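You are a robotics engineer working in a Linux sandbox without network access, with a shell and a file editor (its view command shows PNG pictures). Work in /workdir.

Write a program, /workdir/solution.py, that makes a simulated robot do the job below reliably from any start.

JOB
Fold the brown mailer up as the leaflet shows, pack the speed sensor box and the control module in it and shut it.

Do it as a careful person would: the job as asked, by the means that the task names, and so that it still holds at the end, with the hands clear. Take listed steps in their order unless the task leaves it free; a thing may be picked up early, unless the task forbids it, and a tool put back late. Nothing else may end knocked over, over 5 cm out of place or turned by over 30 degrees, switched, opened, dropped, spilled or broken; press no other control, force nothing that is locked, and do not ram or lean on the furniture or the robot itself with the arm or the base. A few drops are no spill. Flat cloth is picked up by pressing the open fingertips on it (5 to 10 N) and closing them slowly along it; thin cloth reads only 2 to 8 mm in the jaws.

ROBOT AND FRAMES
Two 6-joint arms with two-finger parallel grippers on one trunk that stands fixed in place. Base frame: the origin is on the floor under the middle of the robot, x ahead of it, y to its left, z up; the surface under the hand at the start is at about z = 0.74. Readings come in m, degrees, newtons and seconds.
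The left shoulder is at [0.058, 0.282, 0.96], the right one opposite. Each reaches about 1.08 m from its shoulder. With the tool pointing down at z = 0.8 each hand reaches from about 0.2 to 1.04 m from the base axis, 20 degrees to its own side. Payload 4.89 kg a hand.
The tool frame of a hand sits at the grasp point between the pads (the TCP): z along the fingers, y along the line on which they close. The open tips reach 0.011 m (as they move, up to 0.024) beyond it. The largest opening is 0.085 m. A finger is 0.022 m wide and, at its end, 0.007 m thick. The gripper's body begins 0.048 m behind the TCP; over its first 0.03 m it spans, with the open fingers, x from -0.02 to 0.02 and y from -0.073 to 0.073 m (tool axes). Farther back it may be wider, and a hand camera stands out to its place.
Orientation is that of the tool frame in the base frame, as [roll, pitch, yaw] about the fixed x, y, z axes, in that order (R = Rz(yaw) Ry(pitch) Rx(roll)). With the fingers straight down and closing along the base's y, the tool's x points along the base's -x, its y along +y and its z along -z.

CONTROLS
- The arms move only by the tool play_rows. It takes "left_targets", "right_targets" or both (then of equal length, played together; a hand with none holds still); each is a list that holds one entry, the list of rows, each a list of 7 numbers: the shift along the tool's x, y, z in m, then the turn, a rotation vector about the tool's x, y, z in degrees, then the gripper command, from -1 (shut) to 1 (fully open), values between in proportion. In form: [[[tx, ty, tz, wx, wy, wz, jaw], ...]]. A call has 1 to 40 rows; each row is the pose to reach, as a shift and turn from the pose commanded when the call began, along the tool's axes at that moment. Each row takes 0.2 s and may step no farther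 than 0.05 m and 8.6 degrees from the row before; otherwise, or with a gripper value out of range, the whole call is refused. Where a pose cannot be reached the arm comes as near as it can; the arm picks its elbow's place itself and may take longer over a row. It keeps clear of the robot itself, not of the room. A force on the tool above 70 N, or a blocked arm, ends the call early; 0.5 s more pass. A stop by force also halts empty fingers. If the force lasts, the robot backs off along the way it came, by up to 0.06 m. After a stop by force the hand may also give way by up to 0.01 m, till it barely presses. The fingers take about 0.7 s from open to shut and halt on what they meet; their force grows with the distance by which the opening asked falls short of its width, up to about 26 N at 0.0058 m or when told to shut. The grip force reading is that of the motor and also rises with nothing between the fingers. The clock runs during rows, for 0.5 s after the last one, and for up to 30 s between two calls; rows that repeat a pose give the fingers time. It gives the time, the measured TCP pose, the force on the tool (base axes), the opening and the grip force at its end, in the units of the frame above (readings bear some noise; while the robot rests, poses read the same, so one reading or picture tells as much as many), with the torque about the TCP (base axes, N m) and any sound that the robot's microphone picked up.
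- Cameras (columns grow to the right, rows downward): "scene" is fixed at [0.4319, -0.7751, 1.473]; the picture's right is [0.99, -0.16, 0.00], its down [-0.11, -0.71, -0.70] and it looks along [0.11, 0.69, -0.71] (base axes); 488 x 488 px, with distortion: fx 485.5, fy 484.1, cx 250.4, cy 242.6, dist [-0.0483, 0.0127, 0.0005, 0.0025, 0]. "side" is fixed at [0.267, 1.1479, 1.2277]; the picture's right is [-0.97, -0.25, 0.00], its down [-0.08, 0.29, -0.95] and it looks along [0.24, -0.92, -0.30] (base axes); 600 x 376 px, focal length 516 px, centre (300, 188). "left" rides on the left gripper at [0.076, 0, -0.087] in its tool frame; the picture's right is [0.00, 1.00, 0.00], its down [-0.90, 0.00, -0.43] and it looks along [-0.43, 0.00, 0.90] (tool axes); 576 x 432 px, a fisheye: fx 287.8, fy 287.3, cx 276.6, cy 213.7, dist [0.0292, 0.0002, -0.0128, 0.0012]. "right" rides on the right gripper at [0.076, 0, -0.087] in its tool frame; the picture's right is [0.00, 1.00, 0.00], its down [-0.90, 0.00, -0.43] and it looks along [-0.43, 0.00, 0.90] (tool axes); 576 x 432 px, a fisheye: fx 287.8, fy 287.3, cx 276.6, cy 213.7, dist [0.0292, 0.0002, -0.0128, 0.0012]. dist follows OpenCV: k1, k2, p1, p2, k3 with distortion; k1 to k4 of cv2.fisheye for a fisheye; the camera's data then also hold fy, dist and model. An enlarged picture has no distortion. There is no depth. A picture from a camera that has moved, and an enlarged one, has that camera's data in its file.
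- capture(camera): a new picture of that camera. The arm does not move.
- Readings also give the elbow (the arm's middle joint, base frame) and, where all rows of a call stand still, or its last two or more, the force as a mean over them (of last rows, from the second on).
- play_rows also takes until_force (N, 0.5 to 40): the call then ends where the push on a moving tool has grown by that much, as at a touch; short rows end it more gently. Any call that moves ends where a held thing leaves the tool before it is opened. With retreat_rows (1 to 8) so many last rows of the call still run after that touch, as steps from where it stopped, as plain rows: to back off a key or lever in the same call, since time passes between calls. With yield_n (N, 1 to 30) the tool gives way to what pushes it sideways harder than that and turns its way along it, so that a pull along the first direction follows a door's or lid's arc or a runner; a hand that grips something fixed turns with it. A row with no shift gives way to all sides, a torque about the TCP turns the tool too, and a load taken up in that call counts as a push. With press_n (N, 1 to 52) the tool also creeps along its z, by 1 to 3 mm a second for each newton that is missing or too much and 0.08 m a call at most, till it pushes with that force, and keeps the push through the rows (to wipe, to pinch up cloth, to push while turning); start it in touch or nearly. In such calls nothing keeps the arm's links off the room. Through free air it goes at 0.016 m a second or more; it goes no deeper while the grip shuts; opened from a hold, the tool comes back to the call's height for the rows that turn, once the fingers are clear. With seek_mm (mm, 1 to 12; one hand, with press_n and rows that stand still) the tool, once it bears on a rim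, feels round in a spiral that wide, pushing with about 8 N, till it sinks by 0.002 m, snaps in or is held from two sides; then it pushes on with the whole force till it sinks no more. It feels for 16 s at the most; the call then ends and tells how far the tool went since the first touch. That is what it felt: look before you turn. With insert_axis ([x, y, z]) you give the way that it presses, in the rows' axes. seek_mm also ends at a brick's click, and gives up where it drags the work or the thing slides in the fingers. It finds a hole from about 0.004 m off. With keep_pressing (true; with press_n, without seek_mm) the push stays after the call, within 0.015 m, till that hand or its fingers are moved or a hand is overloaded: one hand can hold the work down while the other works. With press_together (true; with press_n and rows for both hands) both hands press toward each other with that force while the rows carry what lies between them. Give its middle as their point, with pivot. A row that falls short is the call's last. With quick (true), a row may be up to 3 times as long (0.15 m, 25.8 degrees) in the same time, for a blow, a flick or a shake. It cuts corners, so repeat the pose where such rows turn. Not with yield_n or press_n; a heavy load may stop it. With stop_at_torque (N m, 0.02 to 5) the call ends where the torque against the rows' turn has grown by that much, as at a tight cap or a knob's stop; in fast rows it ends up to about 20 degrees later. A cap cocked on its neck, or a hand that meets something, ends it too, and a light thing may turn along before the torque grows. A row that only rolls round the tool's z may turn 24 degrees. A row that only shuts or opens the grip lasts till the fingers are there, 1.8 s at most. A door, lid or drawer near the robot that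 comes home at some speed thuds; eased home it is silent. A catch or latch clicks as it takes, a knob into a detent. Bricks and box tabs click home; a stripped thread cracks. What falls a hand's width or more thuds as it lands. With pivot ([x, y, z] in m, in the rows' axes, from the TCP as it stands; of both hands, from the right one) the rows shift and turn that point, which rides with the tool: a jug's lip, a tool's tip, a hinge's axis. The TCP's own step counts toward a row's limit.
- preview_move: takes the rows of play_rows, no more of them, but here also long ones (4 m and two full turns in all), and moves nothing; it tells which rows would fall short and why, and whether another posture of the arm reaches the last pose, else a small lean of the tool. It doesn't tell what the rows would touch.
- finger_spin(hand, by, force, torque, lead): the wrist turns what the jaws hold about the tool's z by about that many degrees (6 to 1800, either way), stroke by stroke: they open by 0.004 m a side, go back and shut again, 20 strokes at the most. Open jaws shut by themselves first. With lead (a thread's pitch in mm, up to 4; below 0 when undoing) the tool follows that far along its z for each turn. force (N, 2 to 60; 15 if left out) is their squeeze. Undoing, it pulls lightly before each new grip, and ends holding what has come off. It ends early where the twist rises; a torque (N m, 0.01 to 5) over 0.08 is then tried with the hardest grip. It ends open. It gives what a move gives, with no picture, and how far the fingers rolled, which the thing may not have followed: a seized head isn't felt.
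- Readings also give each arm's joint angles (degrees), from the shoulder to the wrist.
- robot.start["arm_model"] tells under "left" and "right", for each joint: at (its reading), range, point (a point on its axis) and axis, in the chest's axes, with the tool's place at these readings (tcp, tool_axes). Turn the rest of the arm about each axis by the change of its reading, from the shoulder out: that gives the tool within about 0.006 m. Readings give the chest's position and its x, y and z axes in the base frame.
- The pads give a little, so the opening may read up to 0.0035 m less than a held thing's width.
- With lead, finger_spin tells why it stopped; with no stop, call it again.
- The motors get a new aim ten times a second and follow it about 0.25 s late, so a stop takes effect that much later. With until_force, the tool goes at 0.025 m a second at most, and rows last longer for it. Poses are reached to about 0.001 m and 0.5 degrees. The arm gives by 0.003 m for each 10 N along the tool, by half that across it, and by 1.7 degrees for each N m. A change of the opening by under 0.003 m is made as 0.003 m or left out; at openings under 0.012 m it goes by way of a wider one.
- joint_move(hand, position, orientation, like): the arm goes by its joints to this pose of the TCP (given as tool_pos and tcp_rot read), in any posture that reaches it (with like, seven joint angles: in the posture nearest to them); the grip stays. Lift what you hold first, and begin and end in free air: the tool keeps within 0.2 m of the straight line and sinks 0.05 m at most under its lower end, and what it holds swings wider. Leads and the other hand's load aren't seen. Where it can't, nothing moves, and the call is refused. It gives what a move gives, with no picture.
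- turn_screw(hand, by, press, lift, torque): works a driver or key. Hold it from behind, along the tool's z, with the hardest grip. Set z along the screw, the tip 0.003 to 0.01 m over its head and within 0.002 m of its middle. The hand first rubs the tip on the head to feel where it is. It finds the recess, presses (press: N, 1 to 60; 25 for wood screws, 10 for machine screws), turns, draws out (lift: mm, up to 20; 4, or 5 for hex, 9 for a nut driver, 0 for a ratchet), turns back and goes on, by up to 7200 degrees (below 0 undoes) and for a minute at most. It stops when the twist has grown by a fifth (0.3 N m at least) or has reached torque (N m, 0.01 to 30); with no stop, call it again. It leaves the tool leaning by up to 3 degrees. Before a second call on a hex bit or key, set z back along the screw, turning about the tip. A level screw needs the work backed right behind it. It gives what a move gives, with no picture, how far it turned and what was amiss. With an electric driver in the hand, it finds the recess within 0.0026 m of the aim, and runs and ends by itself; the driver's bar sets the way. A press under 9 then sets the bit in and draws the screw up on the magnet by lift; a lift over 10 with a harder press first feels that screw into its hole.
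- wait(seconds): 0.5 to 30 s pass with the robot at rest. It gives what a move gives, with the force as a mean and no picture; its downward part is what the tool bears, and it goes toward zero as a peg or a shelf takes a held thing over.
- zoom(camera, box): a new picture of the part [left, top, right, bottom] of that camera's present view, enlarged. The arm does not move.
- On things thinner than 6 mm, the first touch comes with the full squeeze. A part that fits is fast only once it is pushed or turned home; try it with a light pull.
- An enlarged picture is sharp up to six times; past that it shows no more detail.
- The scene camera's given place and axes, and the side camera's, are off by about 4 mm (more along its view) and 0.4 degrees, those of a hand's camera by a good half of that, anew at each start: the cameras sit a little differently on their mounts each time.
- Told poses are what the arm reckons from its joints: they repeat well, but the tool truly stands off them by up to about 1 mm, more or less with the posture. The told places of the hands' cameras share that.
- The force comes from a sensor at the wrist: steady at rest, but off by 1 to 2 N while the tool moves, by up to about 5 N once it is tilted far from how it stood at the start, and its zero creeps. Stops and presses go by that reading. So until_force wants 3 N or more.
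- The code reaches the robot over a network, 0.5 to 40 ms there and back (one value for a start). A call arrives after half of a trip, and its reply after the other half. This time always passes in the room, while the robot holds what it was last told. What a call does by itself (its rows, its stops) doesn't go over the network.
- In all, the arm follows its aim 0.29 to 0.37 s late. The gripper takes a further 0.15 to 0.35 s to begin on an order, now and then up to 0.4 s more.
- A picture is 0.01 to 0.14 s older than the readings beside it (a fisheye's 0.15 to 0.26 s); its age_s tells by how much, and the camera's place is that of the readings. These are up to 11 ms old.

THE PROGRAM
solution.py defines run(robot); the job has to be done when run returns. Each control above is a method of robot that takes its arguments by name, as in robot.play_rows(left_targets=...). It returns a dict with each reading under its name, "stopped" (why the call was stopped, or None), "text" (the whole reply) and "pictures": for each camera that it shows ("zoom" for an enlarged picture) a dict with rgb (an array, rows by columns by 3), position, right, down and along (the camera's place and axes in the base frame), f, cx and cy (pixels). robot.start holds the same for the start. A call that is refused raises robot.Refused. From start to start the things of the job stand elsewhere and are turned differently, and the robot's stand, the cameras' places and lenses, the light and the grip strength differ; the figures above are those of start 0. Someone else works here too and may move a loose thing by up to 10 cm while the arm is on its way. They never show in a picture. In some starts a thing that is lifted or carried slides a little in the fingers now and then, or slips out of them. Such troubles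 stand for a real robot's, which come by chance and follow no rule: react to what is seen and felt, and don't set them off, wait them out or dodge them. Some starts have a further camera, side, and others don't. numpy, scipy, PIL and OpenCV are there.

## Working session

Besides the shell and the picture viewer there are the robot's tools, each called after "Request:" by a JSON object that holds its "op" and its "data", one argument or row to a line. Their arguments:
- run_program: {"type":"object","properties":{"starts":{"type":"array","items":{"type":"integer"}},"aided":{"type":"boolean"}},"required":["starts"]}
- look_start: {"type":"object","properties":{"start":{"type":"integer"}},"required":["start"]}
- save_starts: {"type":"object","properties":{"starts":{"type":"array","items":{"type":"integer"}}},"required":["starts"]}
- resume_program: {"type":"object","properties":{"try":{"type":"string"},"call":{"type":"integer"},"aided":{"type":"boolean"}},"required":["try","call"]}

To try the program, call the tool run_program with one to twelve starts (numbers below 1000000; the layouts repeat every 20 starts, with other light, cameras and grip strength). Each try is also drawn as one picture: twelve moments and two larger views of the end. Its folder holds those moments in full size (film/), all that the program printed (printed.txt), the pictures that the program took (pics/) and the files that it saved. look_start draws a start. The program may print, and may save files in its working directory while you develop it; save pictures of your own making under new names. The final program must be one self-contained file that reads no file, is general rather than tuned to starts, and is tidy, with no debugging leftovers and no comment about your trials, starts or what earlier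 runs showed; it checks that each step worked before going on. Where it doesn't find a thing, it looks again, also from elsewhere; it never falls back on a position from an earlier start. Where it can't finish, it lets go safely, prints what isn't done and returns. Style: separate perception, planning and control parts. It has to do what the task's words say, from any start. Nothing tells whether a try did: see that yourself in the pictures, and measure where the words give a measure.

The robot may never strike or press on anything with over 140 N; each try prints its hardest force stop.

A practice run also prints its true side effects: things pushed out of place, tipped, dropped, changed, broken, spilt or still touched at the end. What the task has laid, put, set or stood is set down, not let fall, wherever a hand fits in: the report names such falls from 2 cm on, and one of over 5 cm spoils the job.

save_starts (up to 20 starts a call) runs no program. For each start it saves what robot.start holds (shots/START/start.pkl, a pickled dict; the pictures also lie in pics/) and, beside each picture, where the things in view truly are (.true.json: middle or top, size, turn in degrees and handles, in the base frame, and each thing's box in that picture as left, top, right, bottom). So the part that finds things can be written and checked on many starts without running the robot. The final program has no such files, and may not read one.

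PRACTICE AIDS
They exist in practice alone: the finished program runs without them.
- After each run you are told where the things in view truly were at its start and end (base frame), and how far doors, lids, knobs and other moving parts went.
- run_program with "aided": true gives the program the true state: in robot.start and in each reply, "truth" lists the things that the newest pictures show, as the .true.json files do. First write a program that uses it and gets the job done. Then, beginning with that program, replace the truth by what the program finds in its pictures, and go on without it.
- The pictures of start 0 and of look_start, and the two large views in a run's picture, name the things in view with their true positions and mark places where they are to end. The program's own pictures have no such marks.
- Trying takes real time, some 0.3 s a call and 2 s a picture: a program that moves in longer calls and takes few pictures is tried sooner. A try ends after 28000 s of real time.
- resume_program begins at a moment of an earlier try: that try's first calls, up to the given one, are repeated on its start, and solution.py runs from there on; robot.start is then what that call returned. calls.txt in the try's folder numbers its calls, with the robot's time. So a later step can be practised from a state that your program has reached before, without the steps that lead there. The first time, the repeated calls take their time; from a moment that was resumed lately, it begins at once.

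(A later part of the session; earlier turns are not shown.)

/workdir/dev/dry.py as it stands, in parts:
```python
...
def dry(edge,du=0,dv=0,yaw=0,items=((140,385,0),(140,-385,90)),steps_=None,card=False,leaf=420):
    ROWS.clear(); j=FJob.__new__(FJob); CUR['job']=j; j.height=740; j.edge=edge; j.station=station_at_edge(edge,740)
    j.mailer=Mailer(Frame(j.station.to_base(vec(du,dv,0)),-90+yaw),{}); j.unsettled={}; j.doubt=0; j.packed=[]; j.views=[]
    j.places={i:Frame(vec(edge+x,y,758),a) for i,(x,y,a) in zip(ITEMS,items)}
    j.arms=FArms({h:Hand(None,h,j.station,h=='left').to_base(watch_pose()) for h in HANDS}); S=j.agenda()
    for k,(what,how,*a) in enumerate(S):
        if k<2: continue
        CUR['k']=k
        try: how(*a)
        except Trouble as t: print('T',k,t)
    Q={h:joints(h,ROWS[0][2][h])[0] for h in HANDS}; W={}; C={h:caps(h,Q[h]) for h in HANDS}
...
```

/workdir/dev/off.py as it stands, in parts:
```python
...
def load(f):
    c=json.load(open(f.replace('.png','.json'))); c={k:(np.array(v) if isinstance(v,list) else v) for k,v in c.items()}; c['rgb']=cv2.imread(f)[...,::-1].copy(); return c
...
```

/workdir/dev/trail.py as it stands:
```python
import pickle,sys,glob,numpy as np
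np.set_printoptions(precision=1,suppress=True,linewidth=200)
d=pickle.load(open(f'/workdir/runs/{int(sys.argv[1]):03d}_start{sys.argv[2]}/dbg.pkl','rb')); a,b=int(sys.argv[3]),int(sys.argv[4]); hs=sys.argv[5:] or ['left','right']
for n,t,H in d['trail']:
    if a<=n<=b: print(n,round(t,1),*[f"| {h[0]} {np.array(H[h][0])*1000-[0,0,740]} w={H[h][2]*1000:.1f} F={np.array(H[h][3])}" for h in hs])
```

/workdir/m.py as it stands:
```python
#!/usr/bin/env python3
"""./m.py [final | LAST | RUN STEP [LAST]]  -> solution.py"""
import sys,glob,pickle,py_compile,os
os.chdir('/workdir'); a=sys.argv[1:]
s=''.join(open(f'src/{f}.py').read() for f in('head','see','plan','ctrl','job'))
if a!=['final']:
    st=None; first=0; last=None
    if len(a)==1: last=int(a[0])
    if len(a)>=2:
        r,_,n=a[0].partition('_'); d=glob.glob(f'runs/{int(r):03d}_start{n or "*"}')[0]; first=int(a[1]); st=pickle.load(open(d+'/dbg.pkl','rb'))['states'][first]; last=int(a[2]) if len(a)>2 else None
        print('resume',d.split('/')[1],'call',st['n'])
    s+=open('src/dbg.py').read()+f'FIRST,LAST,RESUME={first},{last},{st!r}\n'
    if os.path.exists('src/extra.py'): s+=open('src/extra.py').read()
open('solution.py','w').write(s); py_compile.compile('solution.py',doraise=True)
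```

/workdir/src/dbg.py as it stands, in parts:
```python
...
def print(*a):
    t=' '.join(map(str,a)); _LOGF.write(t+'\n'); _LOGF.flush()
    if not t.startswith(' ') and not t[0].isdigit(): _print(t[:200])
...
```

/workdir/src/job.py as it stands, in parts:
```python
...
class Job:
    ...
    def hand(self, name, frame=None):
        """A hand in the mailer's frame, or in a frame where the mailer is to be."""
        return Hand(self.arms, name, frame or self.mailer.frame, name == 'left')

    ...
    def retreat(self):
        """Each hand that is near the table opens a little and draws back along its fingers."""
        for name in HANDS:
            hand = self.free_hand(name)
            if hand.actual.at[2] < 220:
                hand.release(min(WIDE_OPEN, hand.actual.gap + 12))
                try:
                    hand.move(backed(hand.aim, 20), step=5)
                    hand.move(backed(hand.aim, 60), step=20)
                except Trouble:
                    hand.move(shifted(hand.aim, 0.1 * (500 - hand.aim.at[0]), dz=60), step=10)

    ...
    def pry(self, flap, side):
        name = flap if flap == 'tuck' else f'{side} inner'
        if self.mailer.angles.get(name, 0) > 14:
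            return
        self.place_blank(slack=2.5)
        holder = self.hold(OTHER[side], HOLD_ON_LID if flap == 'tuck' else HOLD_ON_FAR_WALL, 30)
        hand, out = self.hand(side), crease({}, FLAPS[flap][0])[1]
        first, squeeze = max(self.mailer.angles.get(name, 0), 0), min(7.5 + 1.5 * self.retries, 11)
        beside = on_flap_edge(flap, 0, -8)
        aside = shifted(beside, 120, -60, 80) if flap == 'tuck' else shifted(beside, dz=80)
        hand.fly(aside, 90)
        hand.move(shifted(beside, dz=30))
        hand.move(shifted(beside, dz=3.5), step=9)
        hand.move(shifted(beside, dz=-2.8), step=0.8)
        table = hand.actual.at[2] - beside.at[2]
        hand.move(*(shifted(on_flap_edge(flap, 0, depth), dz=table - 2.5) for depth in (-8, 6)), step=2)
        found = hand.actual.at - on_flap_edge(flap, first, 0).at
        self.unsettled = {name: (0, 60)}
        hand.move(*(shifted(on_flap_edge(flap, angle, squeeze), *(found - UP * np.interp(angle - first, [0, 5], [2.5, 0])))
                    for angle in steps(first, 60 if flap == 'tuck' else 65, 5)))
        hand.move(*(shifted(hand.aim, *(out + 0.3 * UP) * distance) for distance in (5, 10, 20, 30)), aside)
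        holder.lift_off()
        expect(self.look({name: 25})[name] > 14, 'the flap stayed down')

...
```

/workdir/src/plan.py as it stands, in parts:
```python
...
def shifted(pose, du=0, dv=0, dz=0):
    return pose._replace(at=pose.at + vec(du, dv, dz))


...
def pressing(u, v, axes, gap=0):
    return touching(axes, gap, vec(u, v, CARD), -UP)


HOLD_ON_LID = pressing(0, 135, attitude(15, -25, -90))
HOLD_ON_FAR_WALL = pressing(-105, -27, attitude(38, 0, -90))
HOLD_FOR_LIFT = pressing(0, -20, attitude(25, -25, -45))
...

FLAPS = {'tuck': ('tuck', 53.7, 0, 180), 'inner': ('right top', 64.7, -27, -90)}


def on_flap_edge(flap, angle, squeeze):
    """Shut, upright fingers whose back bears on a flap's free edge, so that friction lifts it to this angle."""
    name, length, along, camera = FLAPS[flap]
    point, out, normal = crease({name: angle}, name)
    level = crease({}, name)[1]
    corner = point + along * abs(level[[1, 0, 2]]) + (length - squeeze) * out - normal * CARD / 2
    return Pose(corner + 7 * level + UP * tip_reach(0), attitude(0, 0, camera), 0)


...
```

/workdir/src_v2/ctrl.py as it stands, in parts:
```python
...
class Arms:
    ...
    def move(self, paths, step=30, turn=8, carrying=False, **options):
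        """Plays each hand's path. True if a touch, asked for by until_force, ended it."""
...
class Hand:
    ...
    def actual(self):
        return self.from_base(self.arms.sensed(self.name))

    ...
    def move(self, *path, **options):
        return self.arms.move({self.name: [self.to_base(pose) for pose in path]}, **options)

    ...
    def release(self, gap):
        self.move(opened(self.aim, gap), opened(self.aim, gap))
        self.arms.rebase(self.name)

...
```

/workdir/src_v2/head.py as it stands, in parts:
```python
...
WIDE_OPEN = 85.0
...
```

```bash
cd /workdir; cut -c1-200 runs/049_start11/log.txt | head -70; grep -n "right inner" runs/049_start11/log.txt | head -3
```

```text
  [6] edge 265.0 at [-27.5  50.5] -126.7 mis 0.004 err [-1.   1.2] 0.2
0 find the mailer and th t=4 F=1
  [32] look at [-27.7  42.6] -73.8 mis 0.004 err [0.5 1.6] -0.1
  [46] look at [-12.7  17.3] -16.1 mis 0.003 err [2.2 0.6] -0.0
  [61] look at [-1.4  0.3] -1.2 mis 0.003 err [ 1.6 -0.3] -0.2
1 lay the blank straight t=117 F=12
  [75] cal [ 0.7 -1.2 -0.9 -1.5  2.  -1.9] [ 1.  -0.1 -0.4 -1.   0.5 -0.1] at [-2.9  0.9] -1.0 mis 0.002 err [0.1 0.2] -0.0
2 measure the cameras ag t=137 F=1
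  [93] look at [-2.2  0.6] -0.9 mis 0.002 err [ 0.5 -0.1] -0.0 tuck=25
3 raise the tuck flap of t=173 F=32
   [104] NOTE stopped in row 5 (right hand): the force on the tool passed its limit at 94 N (the readings are from after the stop); the commanded pose is now the measured one
Trouble while trying to raise the right inner wall off the table: a move ended early (stopped in row 5 (right hand): the force on the tool passed its limit at 94 N (the readings are from after the sto
  [113] look at [-3.9  1.4] -1.2 mis 0.002 err [0.1 0.1] -0.2
  [131] look at [-4.   1.6] -1.4 mis 0.002 err [ 0.3 -0. ] 0.2 Rinner=30/30
4 raise the right inner  t=235 F=31
  [148] look at [-3.1  2. ] -1.4 mis 0.002 err [0.2 0.1] -0.1 Linner=27/28
5 raise the left inner w t=264 F=28
  [165] look at [-4.2  1.6] 0.1 mis 0.002 err [0.2 0.3] -0.2 back=49 lid=3/2 tuck=35/34
6 raise the lid off the  t=302 F=36
  [184] look at [-3.5  4.5] 1.9 mis 0.002 err [0.2 1.1] 0.3 front=90 Lfe=-34 Rfe=-33
7 fold the front wall up t=350 F=41
  [191] pinch at [ 0.1 -0.2] -0.0  err [ 0.1 -0.2] -0.1 back=46/46
  [196] look at [-0.5  0.5] -0.1 mis 0.006 err [-0.5  0.5] -0.3 front=90 back=46
   [211] NOTE stopped in row 4 (left hand): the held thing left the tool; the commanded pose is now the measured one
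  [216] look at [ 1.4 -5.5] -2.1 mis 0.003 err [0.6 0.3] 0.1 front=80 back=90 Lbe=-26/-27 Rbe=-26/-27
8 fold the back wall up t=413 F=45
  [223] pinch at [-2.3  0.7] 0.4  err [-0.1 -0.1] 0.4 back=87/86
  [238] look at [-1.5  0.9] -0.1 mis 0.003 err [0.5 0.9] -0.1 front=91 back=78 Rfe=89/82 Rbe=84/80
9 fold the right ears in t=473 F=2
  [243] pinch at [-0.9  1.4] -0.1  err [1.1 1.2] -0.1 back=78/77
  [258] look at [-1.2  0.2] 0.0 mis 0.003 front=91 back=78 Lfe=83/82 Lbe=82/81
10 fold the left ears in t=528 F=3
  [263] pinch at [-1.   1.4] 0.1  err [1. 1.] -0.1 back=78/77
   [271] NOTE stopped in row 5 (left hand): the held thing left the tool; the commanded pose is now the measured one
   [273] NOTE stopped in row 4 (left hand): the held thing left the tool; the commanded pose is now the measured one
   [276] NOTE heard: click
  [284] look at [-2.1  3.2] -0.3 mis 0.002 err [0.9 0.2] -0.3 front=93 back=89 Louter=91/90 Ltop=90/84 Linner=90/96
11 roll the left side wal t=579 F=42
  [289] pinch at [-2.9  3.4] 0.1  err [ 0.3 -0. ] 0.3 back=89/88
   [297] NOTE heard: click
  [305] look at [-3.   3.5] -0.3 mis 0.003 err [0.4 0.8] 0.0 front=93 back=90 Router=90/90 Rtop=89/88 Rinner=90/91
12 roll the right side wa t=621 F=37
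  [310] pinch at [-3.4  3.3] 0.3  err [ 0.1 -0. ] 0.8 back=90/89
  [319] look at [-3.1  5.3] -0.5 mis 0.000 err [0.2 1.9] -0.1 lid=-40/-40
13 bend the lid back t=649 F=2
Trouble while trying to pack the speed sensor box: the speed sensor box is not in the fingers.
  [330] look at [-2.9  5.4] -0.5 mis 0.000 err [0.5 2. ] -0.2
  [349] look at [-3.  5.] -0.4 mis 0.000 err [0.3 1.7] -0.1
14 pack the speed sensor  t=695 F=1
  [366] look at [-2.9  5. ] -0.4 mis 0.000 err [0.5 1.7] -0.1
15 pack the control modul t=722 F=1
  [391] look at [-9.7  9. ] -3.8 mis 0.001 err [0.2 1.3] -0.2 lid=-34/-36 tuck=56/57 Lwing=108/104 Rwing=108/104
16 fold the wings and the t=786 F=6
   [404] NOTE stopped in row 4 (left hand): the held thing left the tool; the commanded pose is now the measured one
  [409] look at [-9.8  8.2] -3.7 mis 0.001 err [0.1 0.2] 0.2 lid=92/91 tuck=88
17 shut the lid t=822 F=22
The mailer is folded, packed and shut.
12:Trouble while trying to raise the right inner wall off the table: a move ended early (stopped in row 5 (right hand): the force on the tool passed its limit at 94 N (the readings are from after the stop); the commanded pose is now the measured one).
15:4 raise the right inner  t=235 F=31
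```

View /workdir/runs/049_start10/film.png

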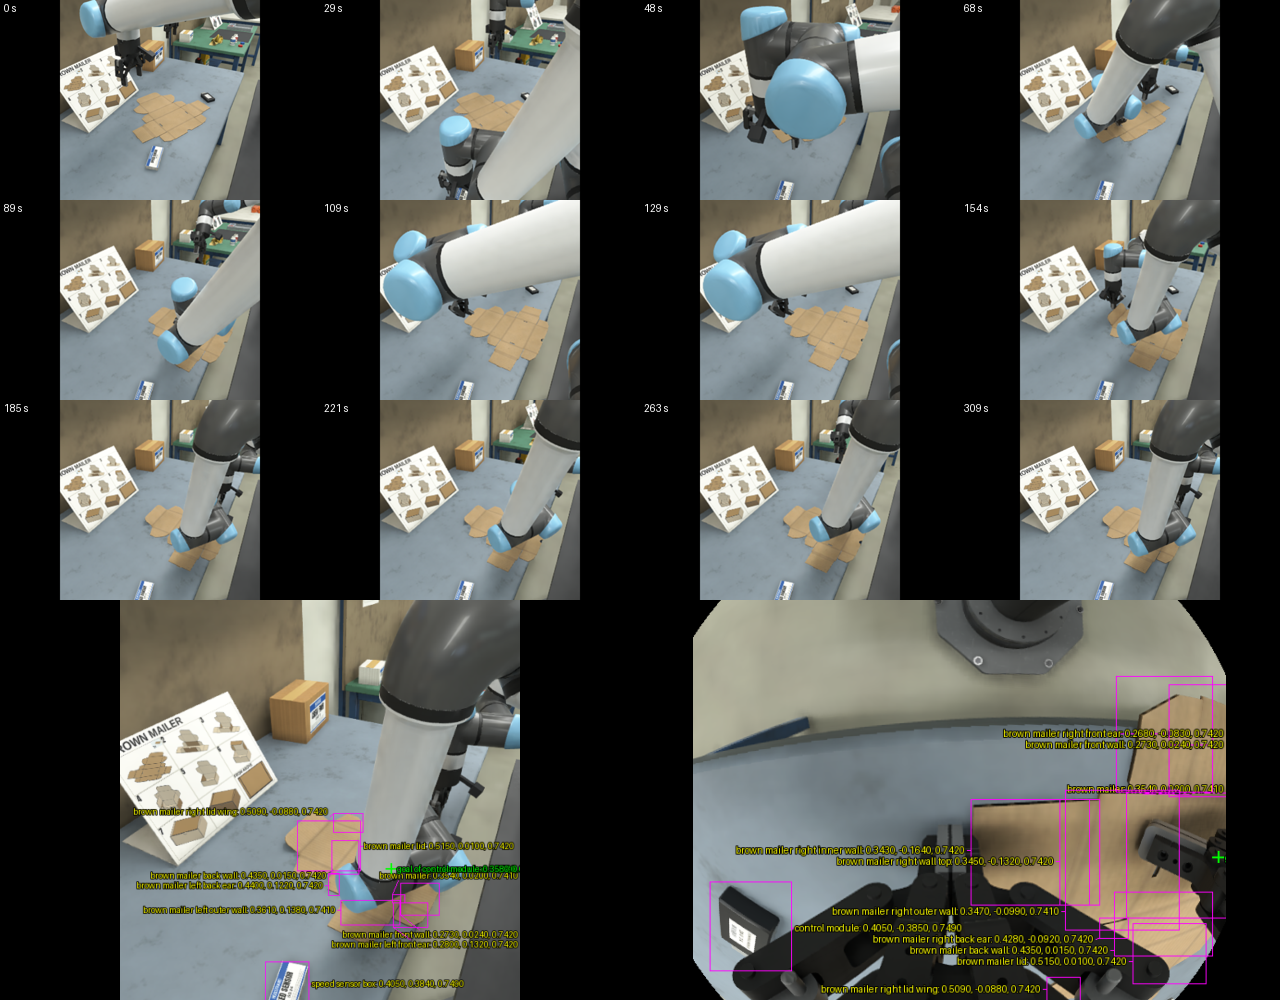

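```bash
cd /workdir; python3 - <<'E'
import pickle,glob,numpy as np
np.set_printoptions(precision=1,suppress=True,linewidth=200)
for d in sorted(glob.glob('runs/04[3-9]_start*')):
    try: D=pickle.load(open(d+'/dbg.pkl','rb'))
    except Exception: continue
    S=D['states']
    o=[]
    for k,h in((3,'right'),(4,'right'),(5,'left')):
        if k not in S: continue
        a=S[k]['n']; b=S[k+1]['n'] if k+1 in S else 1e9
        T=[(n,H[h]) for n,t,H in D['trail'] if a<n<=b]
        for i,(n,x) in enumerate(T):
            if x[0][2]*1000-740<25.5 and x[2]<.003:
                y=T[i+1][1]; z=T[min(i+2,len(T)-1)][1]
                o.append(f"k{k} z {T[i-1][1][0][2]*1000-740:.1f}>{x[0][2]*1000-740:.1f} F{x[3][2]:.0f} > {y[0][2]*1000-740:.1f} F{np.array(y[3]).round(0)} >{np.linalg.norm(z[3]):.0f}"); break
    print(d[5:],S[max(S)]['edge'],' | '.join(o))
E
```

```text
043_start11 265.0 k3 z 28.9>23.8 F7 > 24.1 F[ 4. -1.  5.] >9 | k4 z 28.7>24.7 F1 > 24.0 F[-0. -0.  1.] >2 | k5 z 29.0>24.1 F10 > 24.3 F[-2. 12. 10.] >6
043_start19 459.0 k3 z 29.5>24.7 F4 > 24.7 F[8. 1. 1.] >8 | k4 z 28.5>24.2 F8 > 24.3 F[-1. -9.  6.] >5 | k5 z 29.1>23.5 F7 > 23.5 F[-2.  8.  8.] >5
043_start3 309.0 k3 z 29.1>23.4 F6 > 23.4 F[4. 1. 4.] >8 | k4 z 29.2>23.6 F7 > 23.6 F[ -3. -12.   9.] >6 | k5 z 29.6>23.4 F6 > 23.5 F[-3. 10. 10.] >4
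043_start6 459.0 k3 z 29.4>24.4 F4 > 24.6 F[ 7. -1.  2.] >8 | k4 z 30.2>24.2 F7 > 24.1 F[  0. -10.   5.] >4 | k5 z 29.5>23.8 F7 > 23.8 F[-1.  5.  6.] >3
044_start3 309.0 
045_start3 309.0 
046_start0 311.0 k3 z 27.8>23.7 F3 > 23.8 F[7. 2. 3.] >7 | k4 z 28.6>23.8 F6 > 23.8 F[ 1. -7.  6.] >1 | k5 z 27.4>23.7 F9 > 23.6 F[ 1. 10.  9.] >5
046_start10 265.0 
046_start2 363.0 k3 z 27.4>23.8 F5 > 23.6 F[ 6. -1.  4.] >8 | k4 z 28.0>23.8 F9 > 23.8 F[-1. -9.  9.] >4 | k5 z 27.7>24.0 F9 > 24.0 F[-2.  9.  9.] >4
046_start4 313.0 k3 z 28.1>23.8 F3 > 23.6 F[6. 1. 2.] >7 | k4 z 26.9>23.8 F8 > 23.8 F[-1. -6.  8.] >4 | k5 z 27.8>23.9 F10 > 23.8 F[-0. 12.  6.] >4
046_start5 309.0 k3 z 28.2>23.7 F4 > 23.7 F[ 7. -0.  3.] >9 | k4 z 27.9>23.8 F6 > 23.7 F[ -1. -12.   8.] >6 | k5 z 28.2>23.7 F6 > 23.8 F[0. 9. 9.] >4
046_start7 357.0 k3 z 28.1>23.9 F3 > 24.2 F[10.  3.  2.] >9 | k4 z 28.3>23.9 F6 > 23.9 F[-2. -8.  7.] >5 | k5 z 27.5>23.5 F8 > 23.5 F[-1. 10.  8.] >5
046_start8 309.0 k3 z 27.7>24.1 F7 > 24.0 F[8. 2. 5.] >9 | k4 z 27.7>23.9 F9 > 23.7 F[-1. -7. 10.] >6 | k5 z 27.2>24.1 F9 > 24.0 F[-3. 14. 10.] >6
046_start9 313.0 k3 z 29.0>24.2 F4 > 24.1 F[6. 0. 0.] >1
047_start9 313.0 
048_start9 313.0 k3 z 29.0>24.1 F4 > 24.1 F[ 5. -1.  3.] >7
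049_start10 265.0 k3 z 28.6>23.6 F4 > 23.4 F[7. 1. 4.] >10 | k4 z 27.3>23.7 F6 > 24.1 F[1. 0. 1.] >3
049_start11 265.0 k3 z 27.3>23.9 F9 > 23.9 F[ 9. -1.  5.] >14 | k4 z 27.7>24.1 F9 > 25.4 F[2. 0. 3.] >1 | k5 z 27.4>24.0 F9 > 24.3 F[-3. 17. 11.] >9
049_start19 459.0 k3 z 27.9>24.6 F6 > 24.9 F[9. 0. 2.] >9 | k4 z 27.6>24.5 F6 > 24.3 F[  0. -14.   6.] >8 | k5 z 26.6>23.5 F7 > 23.4 F[-2. 13. 10.] >9
049_start9 311.0 k3 z 26.4>24.1 F8 > 24.0 F[9. 0. 5.] >12 | k4 z 26.5>24.1 F12 > 24.1 F[ -2. -18.  11.] >10 | k5 z 27.2>23.6 F8 > 23.9 F[ 1. 11.  9.] >8
```

```bash
cd /workdir; python3 - <<'E'
p='src/job.py'; s=open(p).read()
old=s[s.index("        hand.move(shifted(beside, dz=-2.8), step=0.8)"):s.index("        found = hand.actual.at")]
new='''        hand.move(shifted(beside, dz=-2.3), step=0.8)
        table = hand.actual.at[2] - beside.at[2]
        hand.move(*(shifted(on_flap_edge(flap, 0, depth), dz=table + height) for depth, height in PRY_APPROACH), step=1.5)
'''
s=s.replace(old,new)
s=s.replace('''                hand.release(min(WIDE_OPEN, hand.actual.gap + 12))
''','''                if hand.actual.gap > 1:
                    hand.release(min(WIDE_OPEN, hand.actual.gap + 12))
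''')
s=s.replace('"""Each hand that is near the table opens a little and draws back along its fingers."""','"""Each hand that is near the table lets go and draws back along its fingers."""')
open(p,'w').write(s)
p='src/plan.py'; s=open(p).read()
s=s.replace("HOLD_ON_FAR_WALL = pressing(-105, -27,","HOLD_ON_FAR_WALL = pressing(-105, 30,")
s=s.replace("""FLAPS = {'tuck': ('tuck', 53.7, 0, 180), 'inner': ('right top', 64.7, -27, -90)}
""","""FLAPS = {'tuck': ('tuck', 53.7, 0, 180), 'inner': ('right top', 64.7, 32, -90)}
# Depth toward the flap and height over the table: the fingertips sink only once they bear on the flap's edge,
# so that they don't scrape along the table.
PRY_APPROACH = ((-8, 0.8), (3, 0.8), (6, -2.5))
""")
open(p,'w').write(s)
E
python3 dev/dry.py "260,steps_=[3,4,5],card=True,leaf=390" "460,steps_=[3,4,5],card=True,leaf=390"; ./m.py 49_10 4
```

```text
resume 049_start10 call 90Traceback (most recent call last):
  File "/workdir/dev/dry.py", line 68, in <module>
    for a in sys.argv[1:]: eval(f'dry({a})')
                           ~~~~^^^^^^^^^^^^^
  File "<string>", line 1, in <module>
  File "/workdir/dev/dry.py", line 35, in dry
    try: how(*a)
         ~~~^^^^
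  File "<string>", line 1264, in pry
AttributeError: 'FJob' object has no attribute 'retries'
```

```bash
cd /workdir; sed -i 's/j.doubt=0;/j.doubt=j.retries=0;/' dev/dry.py; python3 dev/dry.py "260,steps_=[3,4,5],card=True,leaf=390" "460,steps_=[3,4,5],card=True,leaf=390"
```

```text
edge 260 du 0 dv 0 yaw 0 rows 2218
   3 raise the tuck flap off  r.hand|leaf:13
   4 raise the right inner wa l|r:14
   5 raise the left inner wal l|r:14
edge 460 du 0 dv 0 yaw 0 rows 2214
   3 raise the tuck flap off  r.hand|leaf:13
   4 raise the right inner wa l|r:14
   5 raise the left inner wal l|r:14
```

Request:
{"op": "resume_program", "data": {
  "try": "049_start10",
  "call": 90,
  "aided": true
}}

```text
start 10: the program ran to its end; ended at 369 s after 123 calls; force stops 0; side effects: none; picture: runs/050_start10/film.png
truly, at the start (base frame, m): brown mailer middle [0.49, -0.031, 0.741], turned -115.0 degrees; speed sensor box middle [0.45, 0.228, 0.749], turned -75.0 degrees; brown mailer inside top [0.493, -0.032, 0.743], turned -115.0 degrees; control module middle [0.402, -0.289, 0.749], turned -38.0 degrees; brown mailer left inner wall middle [0.568, 0.136, 0.741], turned to -0.0 degrees (shut 90.0, open 0.0); brown mailer left wall top middle [0.554, 0.107, 0.741], turned to -0.0 degrees (shut 90.0, open 0.0); brown mailer left outer wall middle [0.54, 0.077, 0.741], turned to -0.0 degrees (shut 90.0, open 0.0); brown mailer left back ear middle [0.608, 0.032, 0.741], turned to 0.0 degrees (shut 90.0, open 0.0); brown mailer left front ear middle [0.463, 0.101, 0.741], turned to -0.0 degrees (shut 90.0, open 0.0); brown mailer left lid wing middle [0.678, -0.01, 0.741], turned to 0.0 degrees (shut 90.0, open 0.0); brown mailer back wall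 middle [0.563, -0.065, 0.741], turned to -0.0 degrees (shut 90.0, open 0.0); brown mailer front wall middle [0.416, 0.004, 0.741], turned to 0.0 degrees (shut 90.0, open 0.0); brown mailer right lid wing middle [0.593, -0.189, 0.741], turned to 0.0 degrees (shut 90.0, open 0.0); leaflet middle [0.89, 0.04, 0.873], turned -89.0 degrees; brown mailer lid middle [0.636, -0.1, 0.741], turned to -0.0 degrees (shut 90.0, open 0.0); crew four box middle [0.94, -0.55, 0.82], turned -82.0 degrees
truly, at the end (base frame, m): brown mailer middle [0.35, 0.002, 0.742], turned -92.0 degrees; speed sensor box middle [0.405, 0.384, 0.749], turned -75.0 degrees; brown mailer inside top [0.354, 0.001, 0.743], turned -92.0 degrees; control module middle [0.405, -0.385, 0.749], turned -38.0 degrees; brown mailer left inner wall middle [0.358, 0.186, 0.742], turned to 0.0 degrees (shut 90.0, open 0.0); brown mailer right back ear middle [0.426, -0.109, 0.742], turned to 0.1 degrees (shut 90.0, open 0.0); brown mailer left back ear middle [0.435, 0.106, 0.742], turned to 0.1 degrees (shut 90.0, open 0.0); brown mailer left wall top middle [0.357, 0.153, 0.742], turned to 0.0 degrees (shut 90.0, open 0.0); brown mailer right inner wall middle [0.343, -0.183, 0.742], turned to -0.2 degrees (shut 90.0, open 0.0); brown mailer right lid wing middle [0.508, -0.104, 0.742], turned to 0.1 degrees (shut 90.0, open 0.0); brown mailer right wall top middle [0.344, -0.15, 0.742], turned to 0.2 degrees (shut 90.0, open 0.0); brown mailer left lid wing middle [0.516, 0.094, 0.742], turned to 0.1 degrees (shut 90.0, open 0.0); brown mailer left outer wall middle [0.356, 0.12, 0.742], turned to 0.0 degrees (shut 90.0, open 0.0); brown mailer right outer wall middle [0.345, -0.117, 0.742], turned to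 0.0 degrees (shut 90.0, open 0.0); brown mailer left front ear middle [0.275, 0.112, 0.742], turned to 0.0 degrees (shut 90.0, open 0.0); brown mailer back wall middle [0.432, -0.002, 0.742], turned to 0.0 degrees (shut 90.0, open 0.0)
truly, parts that move: brown mailer left inner wall turns from 90 (shut) to 0 (open) degrees: -0 at the start, -0 to -0 on the way, 0 at the end; brown mailer left wall top turns from 90 (shut) to 0 (open) degrees: -0 at the start, -0 to -0 on the way, 0 at the end; brown mailer left outer wall turns from 90 (shut) to 0 (open) degrees: -0 at the start, -0 to -0 on the way, 0 at the end; brown mailer left back ear turns from 90 (shut) to 0 (open) degrees: 0 at the start, 0 to 0.1 on the way, 0.1 at the end; brown mailer left front ear turns from 90 (shut) to 0 (open) degrees: -0 at the start, -0 to -0 on the way, 0 at the end; brown mailer left lid wing turns from 90 (shut) to 0 (open) degrees: 0 at the start, 0 to 0.1 on the way, 0.1 at the end; brown mailer back wall turns from 90 (shut) to 0 (open) degrees: -0 at the start, -0 to -0 on the way, 0 at the end; brown mailer front wall turns from 90 (shut) to 0 (open) degrees: 0 at the start, 0 to 0 on the way, 0 at the end
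Trouble while trying to raise the right inner wall off the table: the flap stayed down.
Trouble while trying to raise the right inner wall off the table: the flap stayed down.
Trouble while trying to raise the right inner wall off the table: the flap stayed down.
Trouble while trying to raise the right inner wall off the table: the flap stayed down.
Trouble while trying to raise the right inner wall off the table: the flap stayed down.
Trouble while trying to raise the right inner wall off the table: the flap stayed down.
Not done: raise the right inner wall off the table; raise the left inner wall off the table; raise the lid off the table; fold the front wall up; fold the back wall up; fold the right ears in; fold th
```

```bash
cd /workdir; cut -c1-200 runs/050_start10/log.txt | head -50; python3 dev/trail.py 50 10 90 155 | grep -v "w=85.0 F.*w=85" | cut -c1-220
```

```text
  [108] look at [-1.8 -0.9] -1.8 mis 0.003 err [0.1 1.2] 0.2 Rinner=-1/-0
Trouble while trying to raise the right inner wall off the table: the flap stayed down.
  [111] look at [-1.9 -1. ] -1.8 mis 0.003 err [0.  1.2] 0.2
  [129] look at [-1.9 -0.8] -1.9 mis 0.003 err [0.  1.1] 0.1 Rinner=-1/-0
Trouble while trying to raise the right inner wall off the table: the flap stayed down.
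  [132] look at [-1.9 -0.7] -1.9 mis 0.003 err [0.  1.1] 0.1
  [150] look at [-1.7 -0.1] -2.1 mis 0.003 err [-0.  1.] -0.1 Rinner=-2/-0
Trouble while trying to raise the right inner wall off the table: the flap stayed down.
  [153] look at [-1.6 -0.2] -2.1 mis 0.003 err [0. 1.] -0.1
  [171] look at [-1.5  0.4] -2.2 mis 0.003 err [0.2 1.1] 0.0 Rinner=-1/-0
Trouble while trying to raise the right inner wall off the table: the flap stayed down.
  [174] look at [-1.4  0.5] -2.2 mis 0.003 err [0.3 1.1] 0.0
  [192] look at [-1.3  0.9] -2.3 mis 0.003 err [-0.1  1. ] 0.3 Rinner=-2/-0
Trouble while trying to raise the right inner wall off the table: the flap stayed down.
  [195] look at [-1.2  0.9] -2.3 mis 0.003 err [0.1 1. ] 0.3
  [213] look at [-1.7  1.2] -2.4 mis 0.003 err [-0.2  0.8] -0.1 Rinner=-1/-0
Trouble while trying to raise the right inner wall off the table: the flap stayed down.
4 raise the right inner  t=369 F=32
Not done: raise the right inner wall off the table; raise the left inner wall off the table; raise the lid off the table; fold the front wall up; fold the back wall up; fold the right ears in; fold th
91 170.2 | l [374.6 -94.9  75.9] w=0.0 F=[1.7 3.5 0.6] | r [ 454.1 -209.9  276.9] w=85.0 F=[-0.3  1.   0.2]
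93 171.5 | l [374.6 -95.2  34.2] w=0.0 F=[2.  3.1 0.8] | r [ 454.  -209.8  276.9] w=85.0 F=[-0.5  0.7  0.5]
94 173.6 | l [374.4 -95.1  23.7] w=0.0 F=[1.3 3.9 8.8] | r [ 453.9 -209.7  277. ] w=85.0 F=[-0.6  0.9  0.1]
95 174.9 | l [374.4 -94.9  23.5] w=0.0 F=[-1.   5.1 23.3] | r [ 453.7 -209.7  277.1] w=85.0 F=[-0.6  1.1  0.2]
96 176.0 | l [374.4 -94.9  23.4] w=0.0 F=[-2.3  5.2 30.9] | r [ 453.6 -209.6  277.2] w=85.0 F=[-0.4  0.9  0.3]
97 178.5 | l [374.5 -94.9  23.4] w=0.0 F=[-1.8  5.4 30.9] | r [ 372.8 -226.5  104.9] w=0.0 F=[0.  0.3 0.1]
98 179.6 | l [374.5 -94.9  23.4] w=0.0 F=[-2.   5.6 31.1] | r [ 373.2 -226.1   54.9] w=0.0 F=[0.1 0.4 0.5]
99 180.9 | l [374.5 -94.9  23.4] w=0.0 F=[-2.   5.  31.1] | r [ 372.5 -226.6   27.6] w=0.0 F=[ 0.2 -0.4  0.5]
100 183.2 | l [374.5 -94.9  23.4] w=0.0 F=[-1.7  5.2 30.8] | r [ 373.5 -226.3   23.9] w=0.0 F=[-0.1 -0.5  5.5]
101 186.7 | l [374.6 -95.   23.4] w=0.0 F=[-1.7  5.3 31.1] | r [ 373.8 -214.3   26. ] w=0.0 F=[-1.5 -7.3 13.4]
102 190.4 | l [374.7 -95.   23.4] w=0.0 F=[-1.8  5.3 31.1] | r [ 374.  -174.6   78.9] w=0.0 F=[ 0.1  0.1 -0.1]
103 192.1 | l [374.7 -95.   23.4] w=0.0 F=[-1.4  4.7 30.2] | r [ 372.6 -226.5  104. ] w=0.0 F=[ 0.2  0.5 -0.1]
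104 193.7 | l [374.6 -95.3  27.2] w=0.0 F=[2.7 2.9 0.9] | r [ 373.  -226.5  103.9] w=0.0 F=[0.1 0.1 0. ]
105 194.9 | l [374.7 -95.2  97.5] w=0.0 F=[2.5 2.9 0.4] | r [ 373.  -226.4  103.9] w=0.0 F=[0.2 0.3 0.1]
112 204.1 | l [375.6 -95.7  76.3] w=0.0 F=[2.3 3.  0.9] | r [ 454.4 -209.9  277.1] w=85.0 F=[-0.9  0.5  0.7]
114 205.5 | l [375.6 -95.9  34. ] w=0.0 F=[2.3 3.3 1. ] | r [ 454.4 -209.8  277.1] w=85.0 F=[-0.8  0.6  0.4]
115 207.6 | l [375.5 -95.5  23.8] w=0.0 F=[1.2 4.  9. ] | r [ 454.3 -209.7  277.2] w=85.0 F=[-1.   0.4  0.7]
116 208.9 | l [375.4 -95.4  23.7] w=0.0 F=[-1.1  5.  23. ] | r [ 454.1 -209.7  277.3] w=85.0 F=[-1.1  0.8  0.4]
117 210.0 | l [375.5 -95.3  23.7] w=0.0 F=[-2.2  5.3 30.5] | r [ 454.  -209.7  277.3] w=85.0 F=[-0.5  0.4  0.2]
118 212.5 | l [375.5 -95.3  23.7] w=0.0 F=[-2.   5.1 30.6] | r [ 372.9 -226.7  104.3] w=0.0 F=[0.3 0.  0.3]
119 213.6 | l [375.5 -95.3  23.7] w=0.0 F=[-2.   4.9 30.5] | r [ 373.3 -226.3   54.6] w=0.0 F=[0.5 0.2 0.4]
120 214.9 | l [375.5 -95.4  23.7] w=0.0 F=[-1.7  5.2 30.6] | r [ 372.7 -226.4   28. ] w=0.0 F=[0.3 0.4 0.2]
121 217.2 | l [375.6 -95.4  23.7] w=0.0 F=[-1.7  4.8 30.2] | r [ 372.7 -226.6   23.8] w=0.0 F=[-0.4 -0.9  5.7]
122 220.5 | l [375.6 -95.4  23.7] w=0.0 F=[-1.5  5.2 30.2] | r [ 374.2 -214.7   25.9] w=0.0 F=[-1.2 -7.6 13.3]
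123 224.2 | l [375.7 -95.4  23.7] w=0.0 F=[-1.7  5.2 30.6] | r [ 375.1 -175.1   77.5] w=0.0 F=[ 0.   0.  -0.2]
124 225.9 | l [375.7 -95.4  23.7] w=0.0 F=[-1.   4.8 29.8] | r [ 373.7 -226.1  104.3] w=0.0 F=[-0.2  0.5 -0.2]
125 227.4 | l [375.3 -94.9  27.4] w=0.0 F=[ 2.1  2.8 -0.2] | r [ 373.8 -226.1  104. ] w=0.0 F=[ 0.   0.4 -0.1]
126 228.7 | l [375.2 -95.   97.6] w=0.0 F=[2.2 3.2 0.1] | r [ 373.8 -226.1  104. ] w=0.0 F=[ 0.2  0.4 -0.5]
127 232.2 | l [454.  209.6 277.4] w=85.0 F=[2.5 3.  0.8] | r [ 454.2 -210.   277. ] w=84.6 F=[-1.3  1.2  0.2]
130 234.0 | l [454.1 209.5 277.2] w=85.0 F=[2.3 2.9 0.7] | r [ 454.1 -210.   277. ] w=84.6 F=[-1.3  1.   0.1]
133 237.9 | l [375.2 -95.6  76.3] w=0.0 F=[1.9 3.2 0.8] | r [ 454.1 -210.1  277. ] w=84.6 F=[-1.3  1.1  0.1]
135 239.2 | l [375.1 -95.5  34.7] w=0.0 F=[2.7 3.6 0.6] | r [ 454.1 -210.   277. ] w=84.6 F=[-1.1  1.2  0.1]
136 241.3 | l [375.3 -95.6  23.7] w=0.0 F=[0.6 4.4 9.2] | r [ 454.  -210.   277.1] w=84.6 F=[-0.9  1.4  0.3]
137 242.7 | l [375.3 -95.4  23.6] w=0.0 F=[-1.5  5.4 23. ] | r [ 453.8 -209.9  277.2] w=84.6 F=[-1.4  0.7 -0.2]
138 243.8 | l [375.3 -95.4  23.5] w=0.0 F=[-2.7  5.8 30.4] | r [ 453.7 -209.9  277.2] w=84.6 F=[-1.2  1.1  0.2]
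139 246.3 | l [375.3 -95.4  23.5] w=0.0 F=[-2.4  5.6 30.6] | r [ 373.2 -227.1  105. ] w=0.0 F=[0.6 0.1 0.2]
140 247.4 | l [375.4 -95.4  23.5] w=0.0 F=[-3.   5.7 30.6] | r [ 373.2 -226.6   54.9] w=0.0 F=[0.2 0.6 0.3]
141 248.7 | l [375.4 -95.4  23.5] w=0.0 F=[-2.5  5.1 30.5] | r [ 372.8 -226.1   28. ] w=0.0 F=[ 0.4 -0.1  0.4]
142 251.0 | l [375.4 -95.4  23.5] w=0.0 F=[-2.4  5.1 30.3] | r [ 373.2 -226.7   23.9] w=0.0 F=[-0.3 -0.3  6. ]
143 254.5 | l [375.5 -95.4  23.5] w=0.0 F=[-1.8  5.6 30.1] | r [ 373.9 -214.2   26. ] w=0.0 F=[-0.7 -7.1 12.1]
144 258.2 | l [375.5 -95.5  23.5] w=0.0 F=[-2.   5.4 30.2] | r [ 374.8 -173.1   76.3] w=0.0 F=[ 0.5 -0.4 -0.3]
145 260.1 | l [375.6 -95.5  23.5] w=0.0 F=[-2.   5.9 30.5] | r [ 373.2 -227.1  104.6] w=0.0 F=[ 0.5  0.7 -0.7]
146 261.6 | l [375.5 -95.8  27.9] w=0.0 F=[2.2 2.5 0.4] | r [ 373.6 -227.   104.4] w=0.0 F=[ 0.3  0.1 -0.7]
147 262.9 | l [375.3 -95.6  97.7] w=0.0 F=[1.9 2.7 0.3] | r [ 373.6 -226.9  104.5] w=0.0 F=[ 0.2  0.2 -0.7]
154 272.1 | l [375.6 -95.6  76.4] w=0.0 F=[1.8 3.6 2. ] | r [ 454.  -210.2  277.1] w=85.0 F=[-1.   0.9  0.5]
```

```bash
cd /workdir; python3 - <<'E'
p='src/job.py'; s=open(p).read()
s=s.replace("""        hand.move(*(shifted(on_flap_edge(flap, 0, depth), dz=table + height) for depth, height in PRY_APPROACH), step=1.5)
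""","""        hand.move(*(shifted(on_flap_edge(flap, 0, depth), dz=table - 2.3) for depth in (-8, 6)), step=1.5)
""")
open(p,'w').write(s)
p='src/plan.py'; s=open(p).read()
a=s.index("# Depth toward the flap"); b=s.index("def on_flap_edge")
s=s[:a]+"\n\n"+s[b:]
open(p,'w').write(s)
E
sed -n '/Raising the flaps/,/def on_flap_edge/p' src/plan.py; ./m.py 49_10 4
```

```text
# ---- Raising the flaps that lie flat on the table

FLAPS = {'tuck': ('tuck', 53.7, 0, 180), 'inner': ('right top', 64.7, 32, -90)}


def on_flap_edge(flap, angle, squeeze):
resume 049_start10 call 90
```

Request:
{"op": "resume_program", "data": {
  "try": "049_start10",
  "call": 90,
  "aided": true
}}

```text
start 10: the program ran to its end; ended at 803 s after 293 calls; force stops 0; side effects: none; picture: runs/051_start10/film.png
truly, at the start (base frame, m): brown mailer middle [0.49, -0.031, 0.741], turned -115.0 degrees; speed sensor box middle [0.45, 0.228, 0.749], turned -75.0 degrees; brown mailer inside top [0.493, -0.032, 0.743], turned -115.0 degrees; control module middle [0.402, -0.289, 0.749], turned -38.0 degrees; brown mailer left inner wall middle [0.568, 0.136, 0.741], turned to -0.0 degrees (shut 90.0, open 0.0); brown mailer left wall top middle [0.554, 0.107, 0.741], turned to -0.0 degrees (shut 90.0, open 0.0); brown mailer left outer wall middle [0.54, 0.077, 0.741], turned to -0.0 degrees (shut 90.0, open 0.0); brown mailer left back ear middle [0.608, 0.032, 0.741], turned to 0.0 degrees (shut 90.0, open 0.0); brown mailer left front ear middle [0.463, 0.101, 0.741], turned to -0.0 degrees (shut 90.0, open 0.0); brown mailer left lid wing middle [0.678, -0.01, 0.741], turned to 0.0 degrees (shut 90.0, open 0.0); brown mailer back wall middle [0.563,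 -0.065, 0.741], turned to -0.0 degrees (shut 90.0, open 0.0); brown mailer front wall middle [0.416, 0.004, 0.741], turned to 0.0 degrees (shut 90.0, open 0.0); brown mailer right lid wing middle [0.593, -0.189, 0.741], turned to 0.0 degrees (shut 90.0, open 0.0); leaflet middle [0.89, 0.04, 0.873], turned -89.0 degrees; brown mailer lid middle [0.636, -0.1, 0.741], turned to -0.0 degrees (shut 90.0, open 0.0); crew four box middle [0.94, -0.55, 0.82], turned -82.0 degrees
truly, at the end (base frame, m): brown mailer middle [0.452, 0.003, 0.741], turned -90.0 degrees; speed sensor box middle [0.448, 0.003, 0.752], turned -91.0 degrees; brown mailer inside top [0.456, 0.003, 0.743], turned -90.0 degrees; control module middle [0.449, 0.003, 0.77], turned 90.0 degrees; brown mailer left wall top middle [0.452, 0.088, 0.802], turned to 86.1 degrees (shut 90.0, open 0.0); brown mailer right wall top middle [0.452, -0.083, 0.802], turned to 82.3 degrees (shut 90.0, open 0.0); brown mailer left back ear middle [0.48, 0.088, 0.77], turned to 89.5 degrees (shut 90.0, open 0.0); brown mailer right back ear middle [0.481, -0.082, 0.77], turned to 89.5 degrees (shut 90.0, open 0.0); brown mailer left outer wall middle [0.452, 0.091, 0.772], turned to 89.5 degrees (shut 90.0, open 0.0); brown mailer left lid wing middle [0.453, 0.075, 0.778], turned to 103.3 degrees (shut 90.0, open 0.0); brown mailer left inner wall middle [0.452, 0.084, 0.773], turned to 93.2 degrees (shut 90.0, open 0.0); brown mailer right outer wall middle [0.452, -0.086, 0.772], turned to 89.6 degrees (shut 90.0, open 0.0); brown mailer right inner wall middle [0.452, -0.079, 0.773], turned to 96.9 degrees (shut 90.0, open 0.0); brown mailer right lid wing middle [0.454, -0.069, 0.778], turned to 103.3 degrees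 (shut 90.0, open 0.0); brown mailer left front ear middle [0.423, 0.088, 0.77], turned to 89.4 degrees (shut 90.0, open 0.0); brown mailer right front ear middle [0.423, -0.083, 0.77], turned to 89.4 degrees (shut 90.0, open 0.0)
truly, parts that move: brown mailer left inner wall turns from 90 (shut) to 0 (open) degrees: -0 at the start, -0.1 to 137.3 on the way, 93.2 at the end; brown mailer left wall top turns from 90 (shut) to 0 (open) degrees: -0 at the start, -0 to 87.5 on the way, 86.1 at the end; brown mailer left outer wall turns from 90 (shut) to 0 (open) degrees: -0 at the start, -0.1 to 90.5 on the way, 89.5 at the end; brown mailer left back ear turns from 90 (shut) to 0 (open) degrees: 0 at the start, -51.4 to 156.4 on the way, 89.5 at the end; brown mailer left front ear turns from 90 (shut) to 0 (open) degrees: -0 at the start, -68.6 to 159 on the way, 89.4 at the end; brown mailer left lid wing turns from 90 (shut) to 0 (open) degrees: 0 at the start, -0.1 to 172 on the way, 103.3 at the end; brown mailer back wall turns from 90 (shut) to 0 (open) degrees: -0 at the start, -0 to 155.4 on the way, 91.2 at the end; brown mailer front wall turns from 90 (shut) to 0 (open) degrees: 0 at the start, 0 to 158.3 on the way, 89.2 at the end
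Trouble while trying to pack the speed sensor box: it slipped from the fingers.
The mailer is folded, packed and shut.
```

```bash
cd /workdir; cut -c1-200 runs/051_start10/log.txt; ls runs | tail -4; rm -rf src_v3; cp -r src src_v3
```

```text
  [108] look at [-3.4 -0.9] -1.9 mis 0.003 err [-0.5  0.9] 0.1 Rinner=27/28
4 raise the right inner  t=198 F=32
  [126] look at [-2.8 -0.4] -1.8 mis 0.003 err [0.1 0.7] 0.2 Linner=27/28
5 raise the left inner w t=230 F=31
  [142] look at [-3.8 -0.7] -0.5 mis 0.002 err [-0.1  1. ] -0.1 back=49 lid=2/1 tuck=36/35
6 raise the lid off the  t=268 F=33
  [161] look at [-3.4  1.4] 0.6 mis 0.002 err [-0.   1.4] -0.0 front=90 Lfe=-34 Rfe=-34
7 fold the front wall up t=318 F=40
  [168] pinch at [ 0.7 -0.3] -0.2  err [-0.6  0.5] -0.1 back=46/47
  [173] look at [ 0.6 -0.1] -0.3 mis 0.002 err [-0.8  0.9] -0.2 front=90 back=46
   [187] NOTE stopped in row 4 (left hand): the held thing left the tool; the commanded pose is now the measured one
  [192] look at [ 1.4 -6.3] -2.5 mis 0.003 err [-0.2  0.5] 0.1 front=80 back=90 Lbe=-26/-26 Rbe=-25/-26
8 fold the back wall up t=382 F=43
  [199] pinch at [-1.2 -0.3] -0.1  err [-0.6  1.1] 0.3 back=85/85
  [214] look at [-0.6  0.2] -0.0 mis 0.003 err [0.4 1.2] -0.0 front=91 back=78 Rfe=88/83 Rbe=83/80
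9 fold the right ears in t=443 F=4
  [219] pinch at [-0.1  1.1] -0.1  err [0.5 1.9] 0.1 back=78/78
  [234] look at [-0.7  0.4] -0.2 mis 0.002 err [0.3 1.4] 0.4 front=91 back=77 Lfe=89/82 Lbe=82/81
10 fold the left ears in t=499 F=5
  [239] pinch at [-0.5  2.4] -0.1  err [0.1 1.8] 0.3 back=78/77
   [248] NOTE stopped in row 4 (left hand): the held thing left the tool; the commanded pose is now the measured one
   [251] NOTE heard: click
  [259] look at [-1.2  2.2] -0.4 mis 0.001 err [0.3 1.2] 0.3 front=93 back=89 Louter=91/90 Ltop=90/86 Linner=90/93
11 roll the left side wal t=550 F=35
  [264] pinch at [-1.8  1.4] 0.1  err [-0.4  0.8] 0.5 back=89/88
   [272] NOTE heard: click
  [280] look at [-1.   2.5] -0.3 mis 0.001 err [-0.1  1.8] 0.1 front=93 back=90 Router=90/90 Rtop=90/82 Rinner=90/97
12 roll the right side wa t=592 F=39
  [285] pinch at [-1.   2.9] -0.1  err [0.3 0.6] 0.4 back=90/89
  [294] look at [-1.5  4.5] -0.5 mis 0.000 err [-0.2  2.2] -0.2 lid=-41/-40
13 bend the lid back t=621 F=5
   [300] NOTE stopped in row 2 (left hand): the held thing left the tool; the commanded pose is now the measured one
Trouble while trying to pack the speed sensor box: it slipped from the fingers.
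  [306] look at [-1.2  5. ] -0.5 mis 0.000 err [0.1 2.6] -0.1
  [323] look at [-1.3  4.5] -0.5 mis 0.000 err [0.1 2.2] -0.2
14 pack the speed sensor  t=672 F=5
  [340] look at [-1.4  4.2] -0.5 mis 0.000 err [-0.   1.8] -0.2
15 pack the control modul t=701 F=5
  [365] look at [-2.8  9.8] 0.2 mis 0.000 err [-0.1  2.4] -0.1 lid=-38/-38 tuck=58/57 Lwing=106/104 Rwing=107/104
16 fold the wings and the t=766 F=11
   [378] NOTE stopped in row 4 (left hand): the held thing left the tool; the commanded pose is now the measured one
  [383] look at [-2.5  8.3] 0.2 mis 0.002 err [0.2 1.3] 0.2 lid=91 tuck=88
17 shut the lid t=803 F=22
The mailer is folded, packed and shut.
049_start19
049_start9
050_start10
051_start10
```

```bash
cd /workdir; ./m.py
```

```text
(no output)
```

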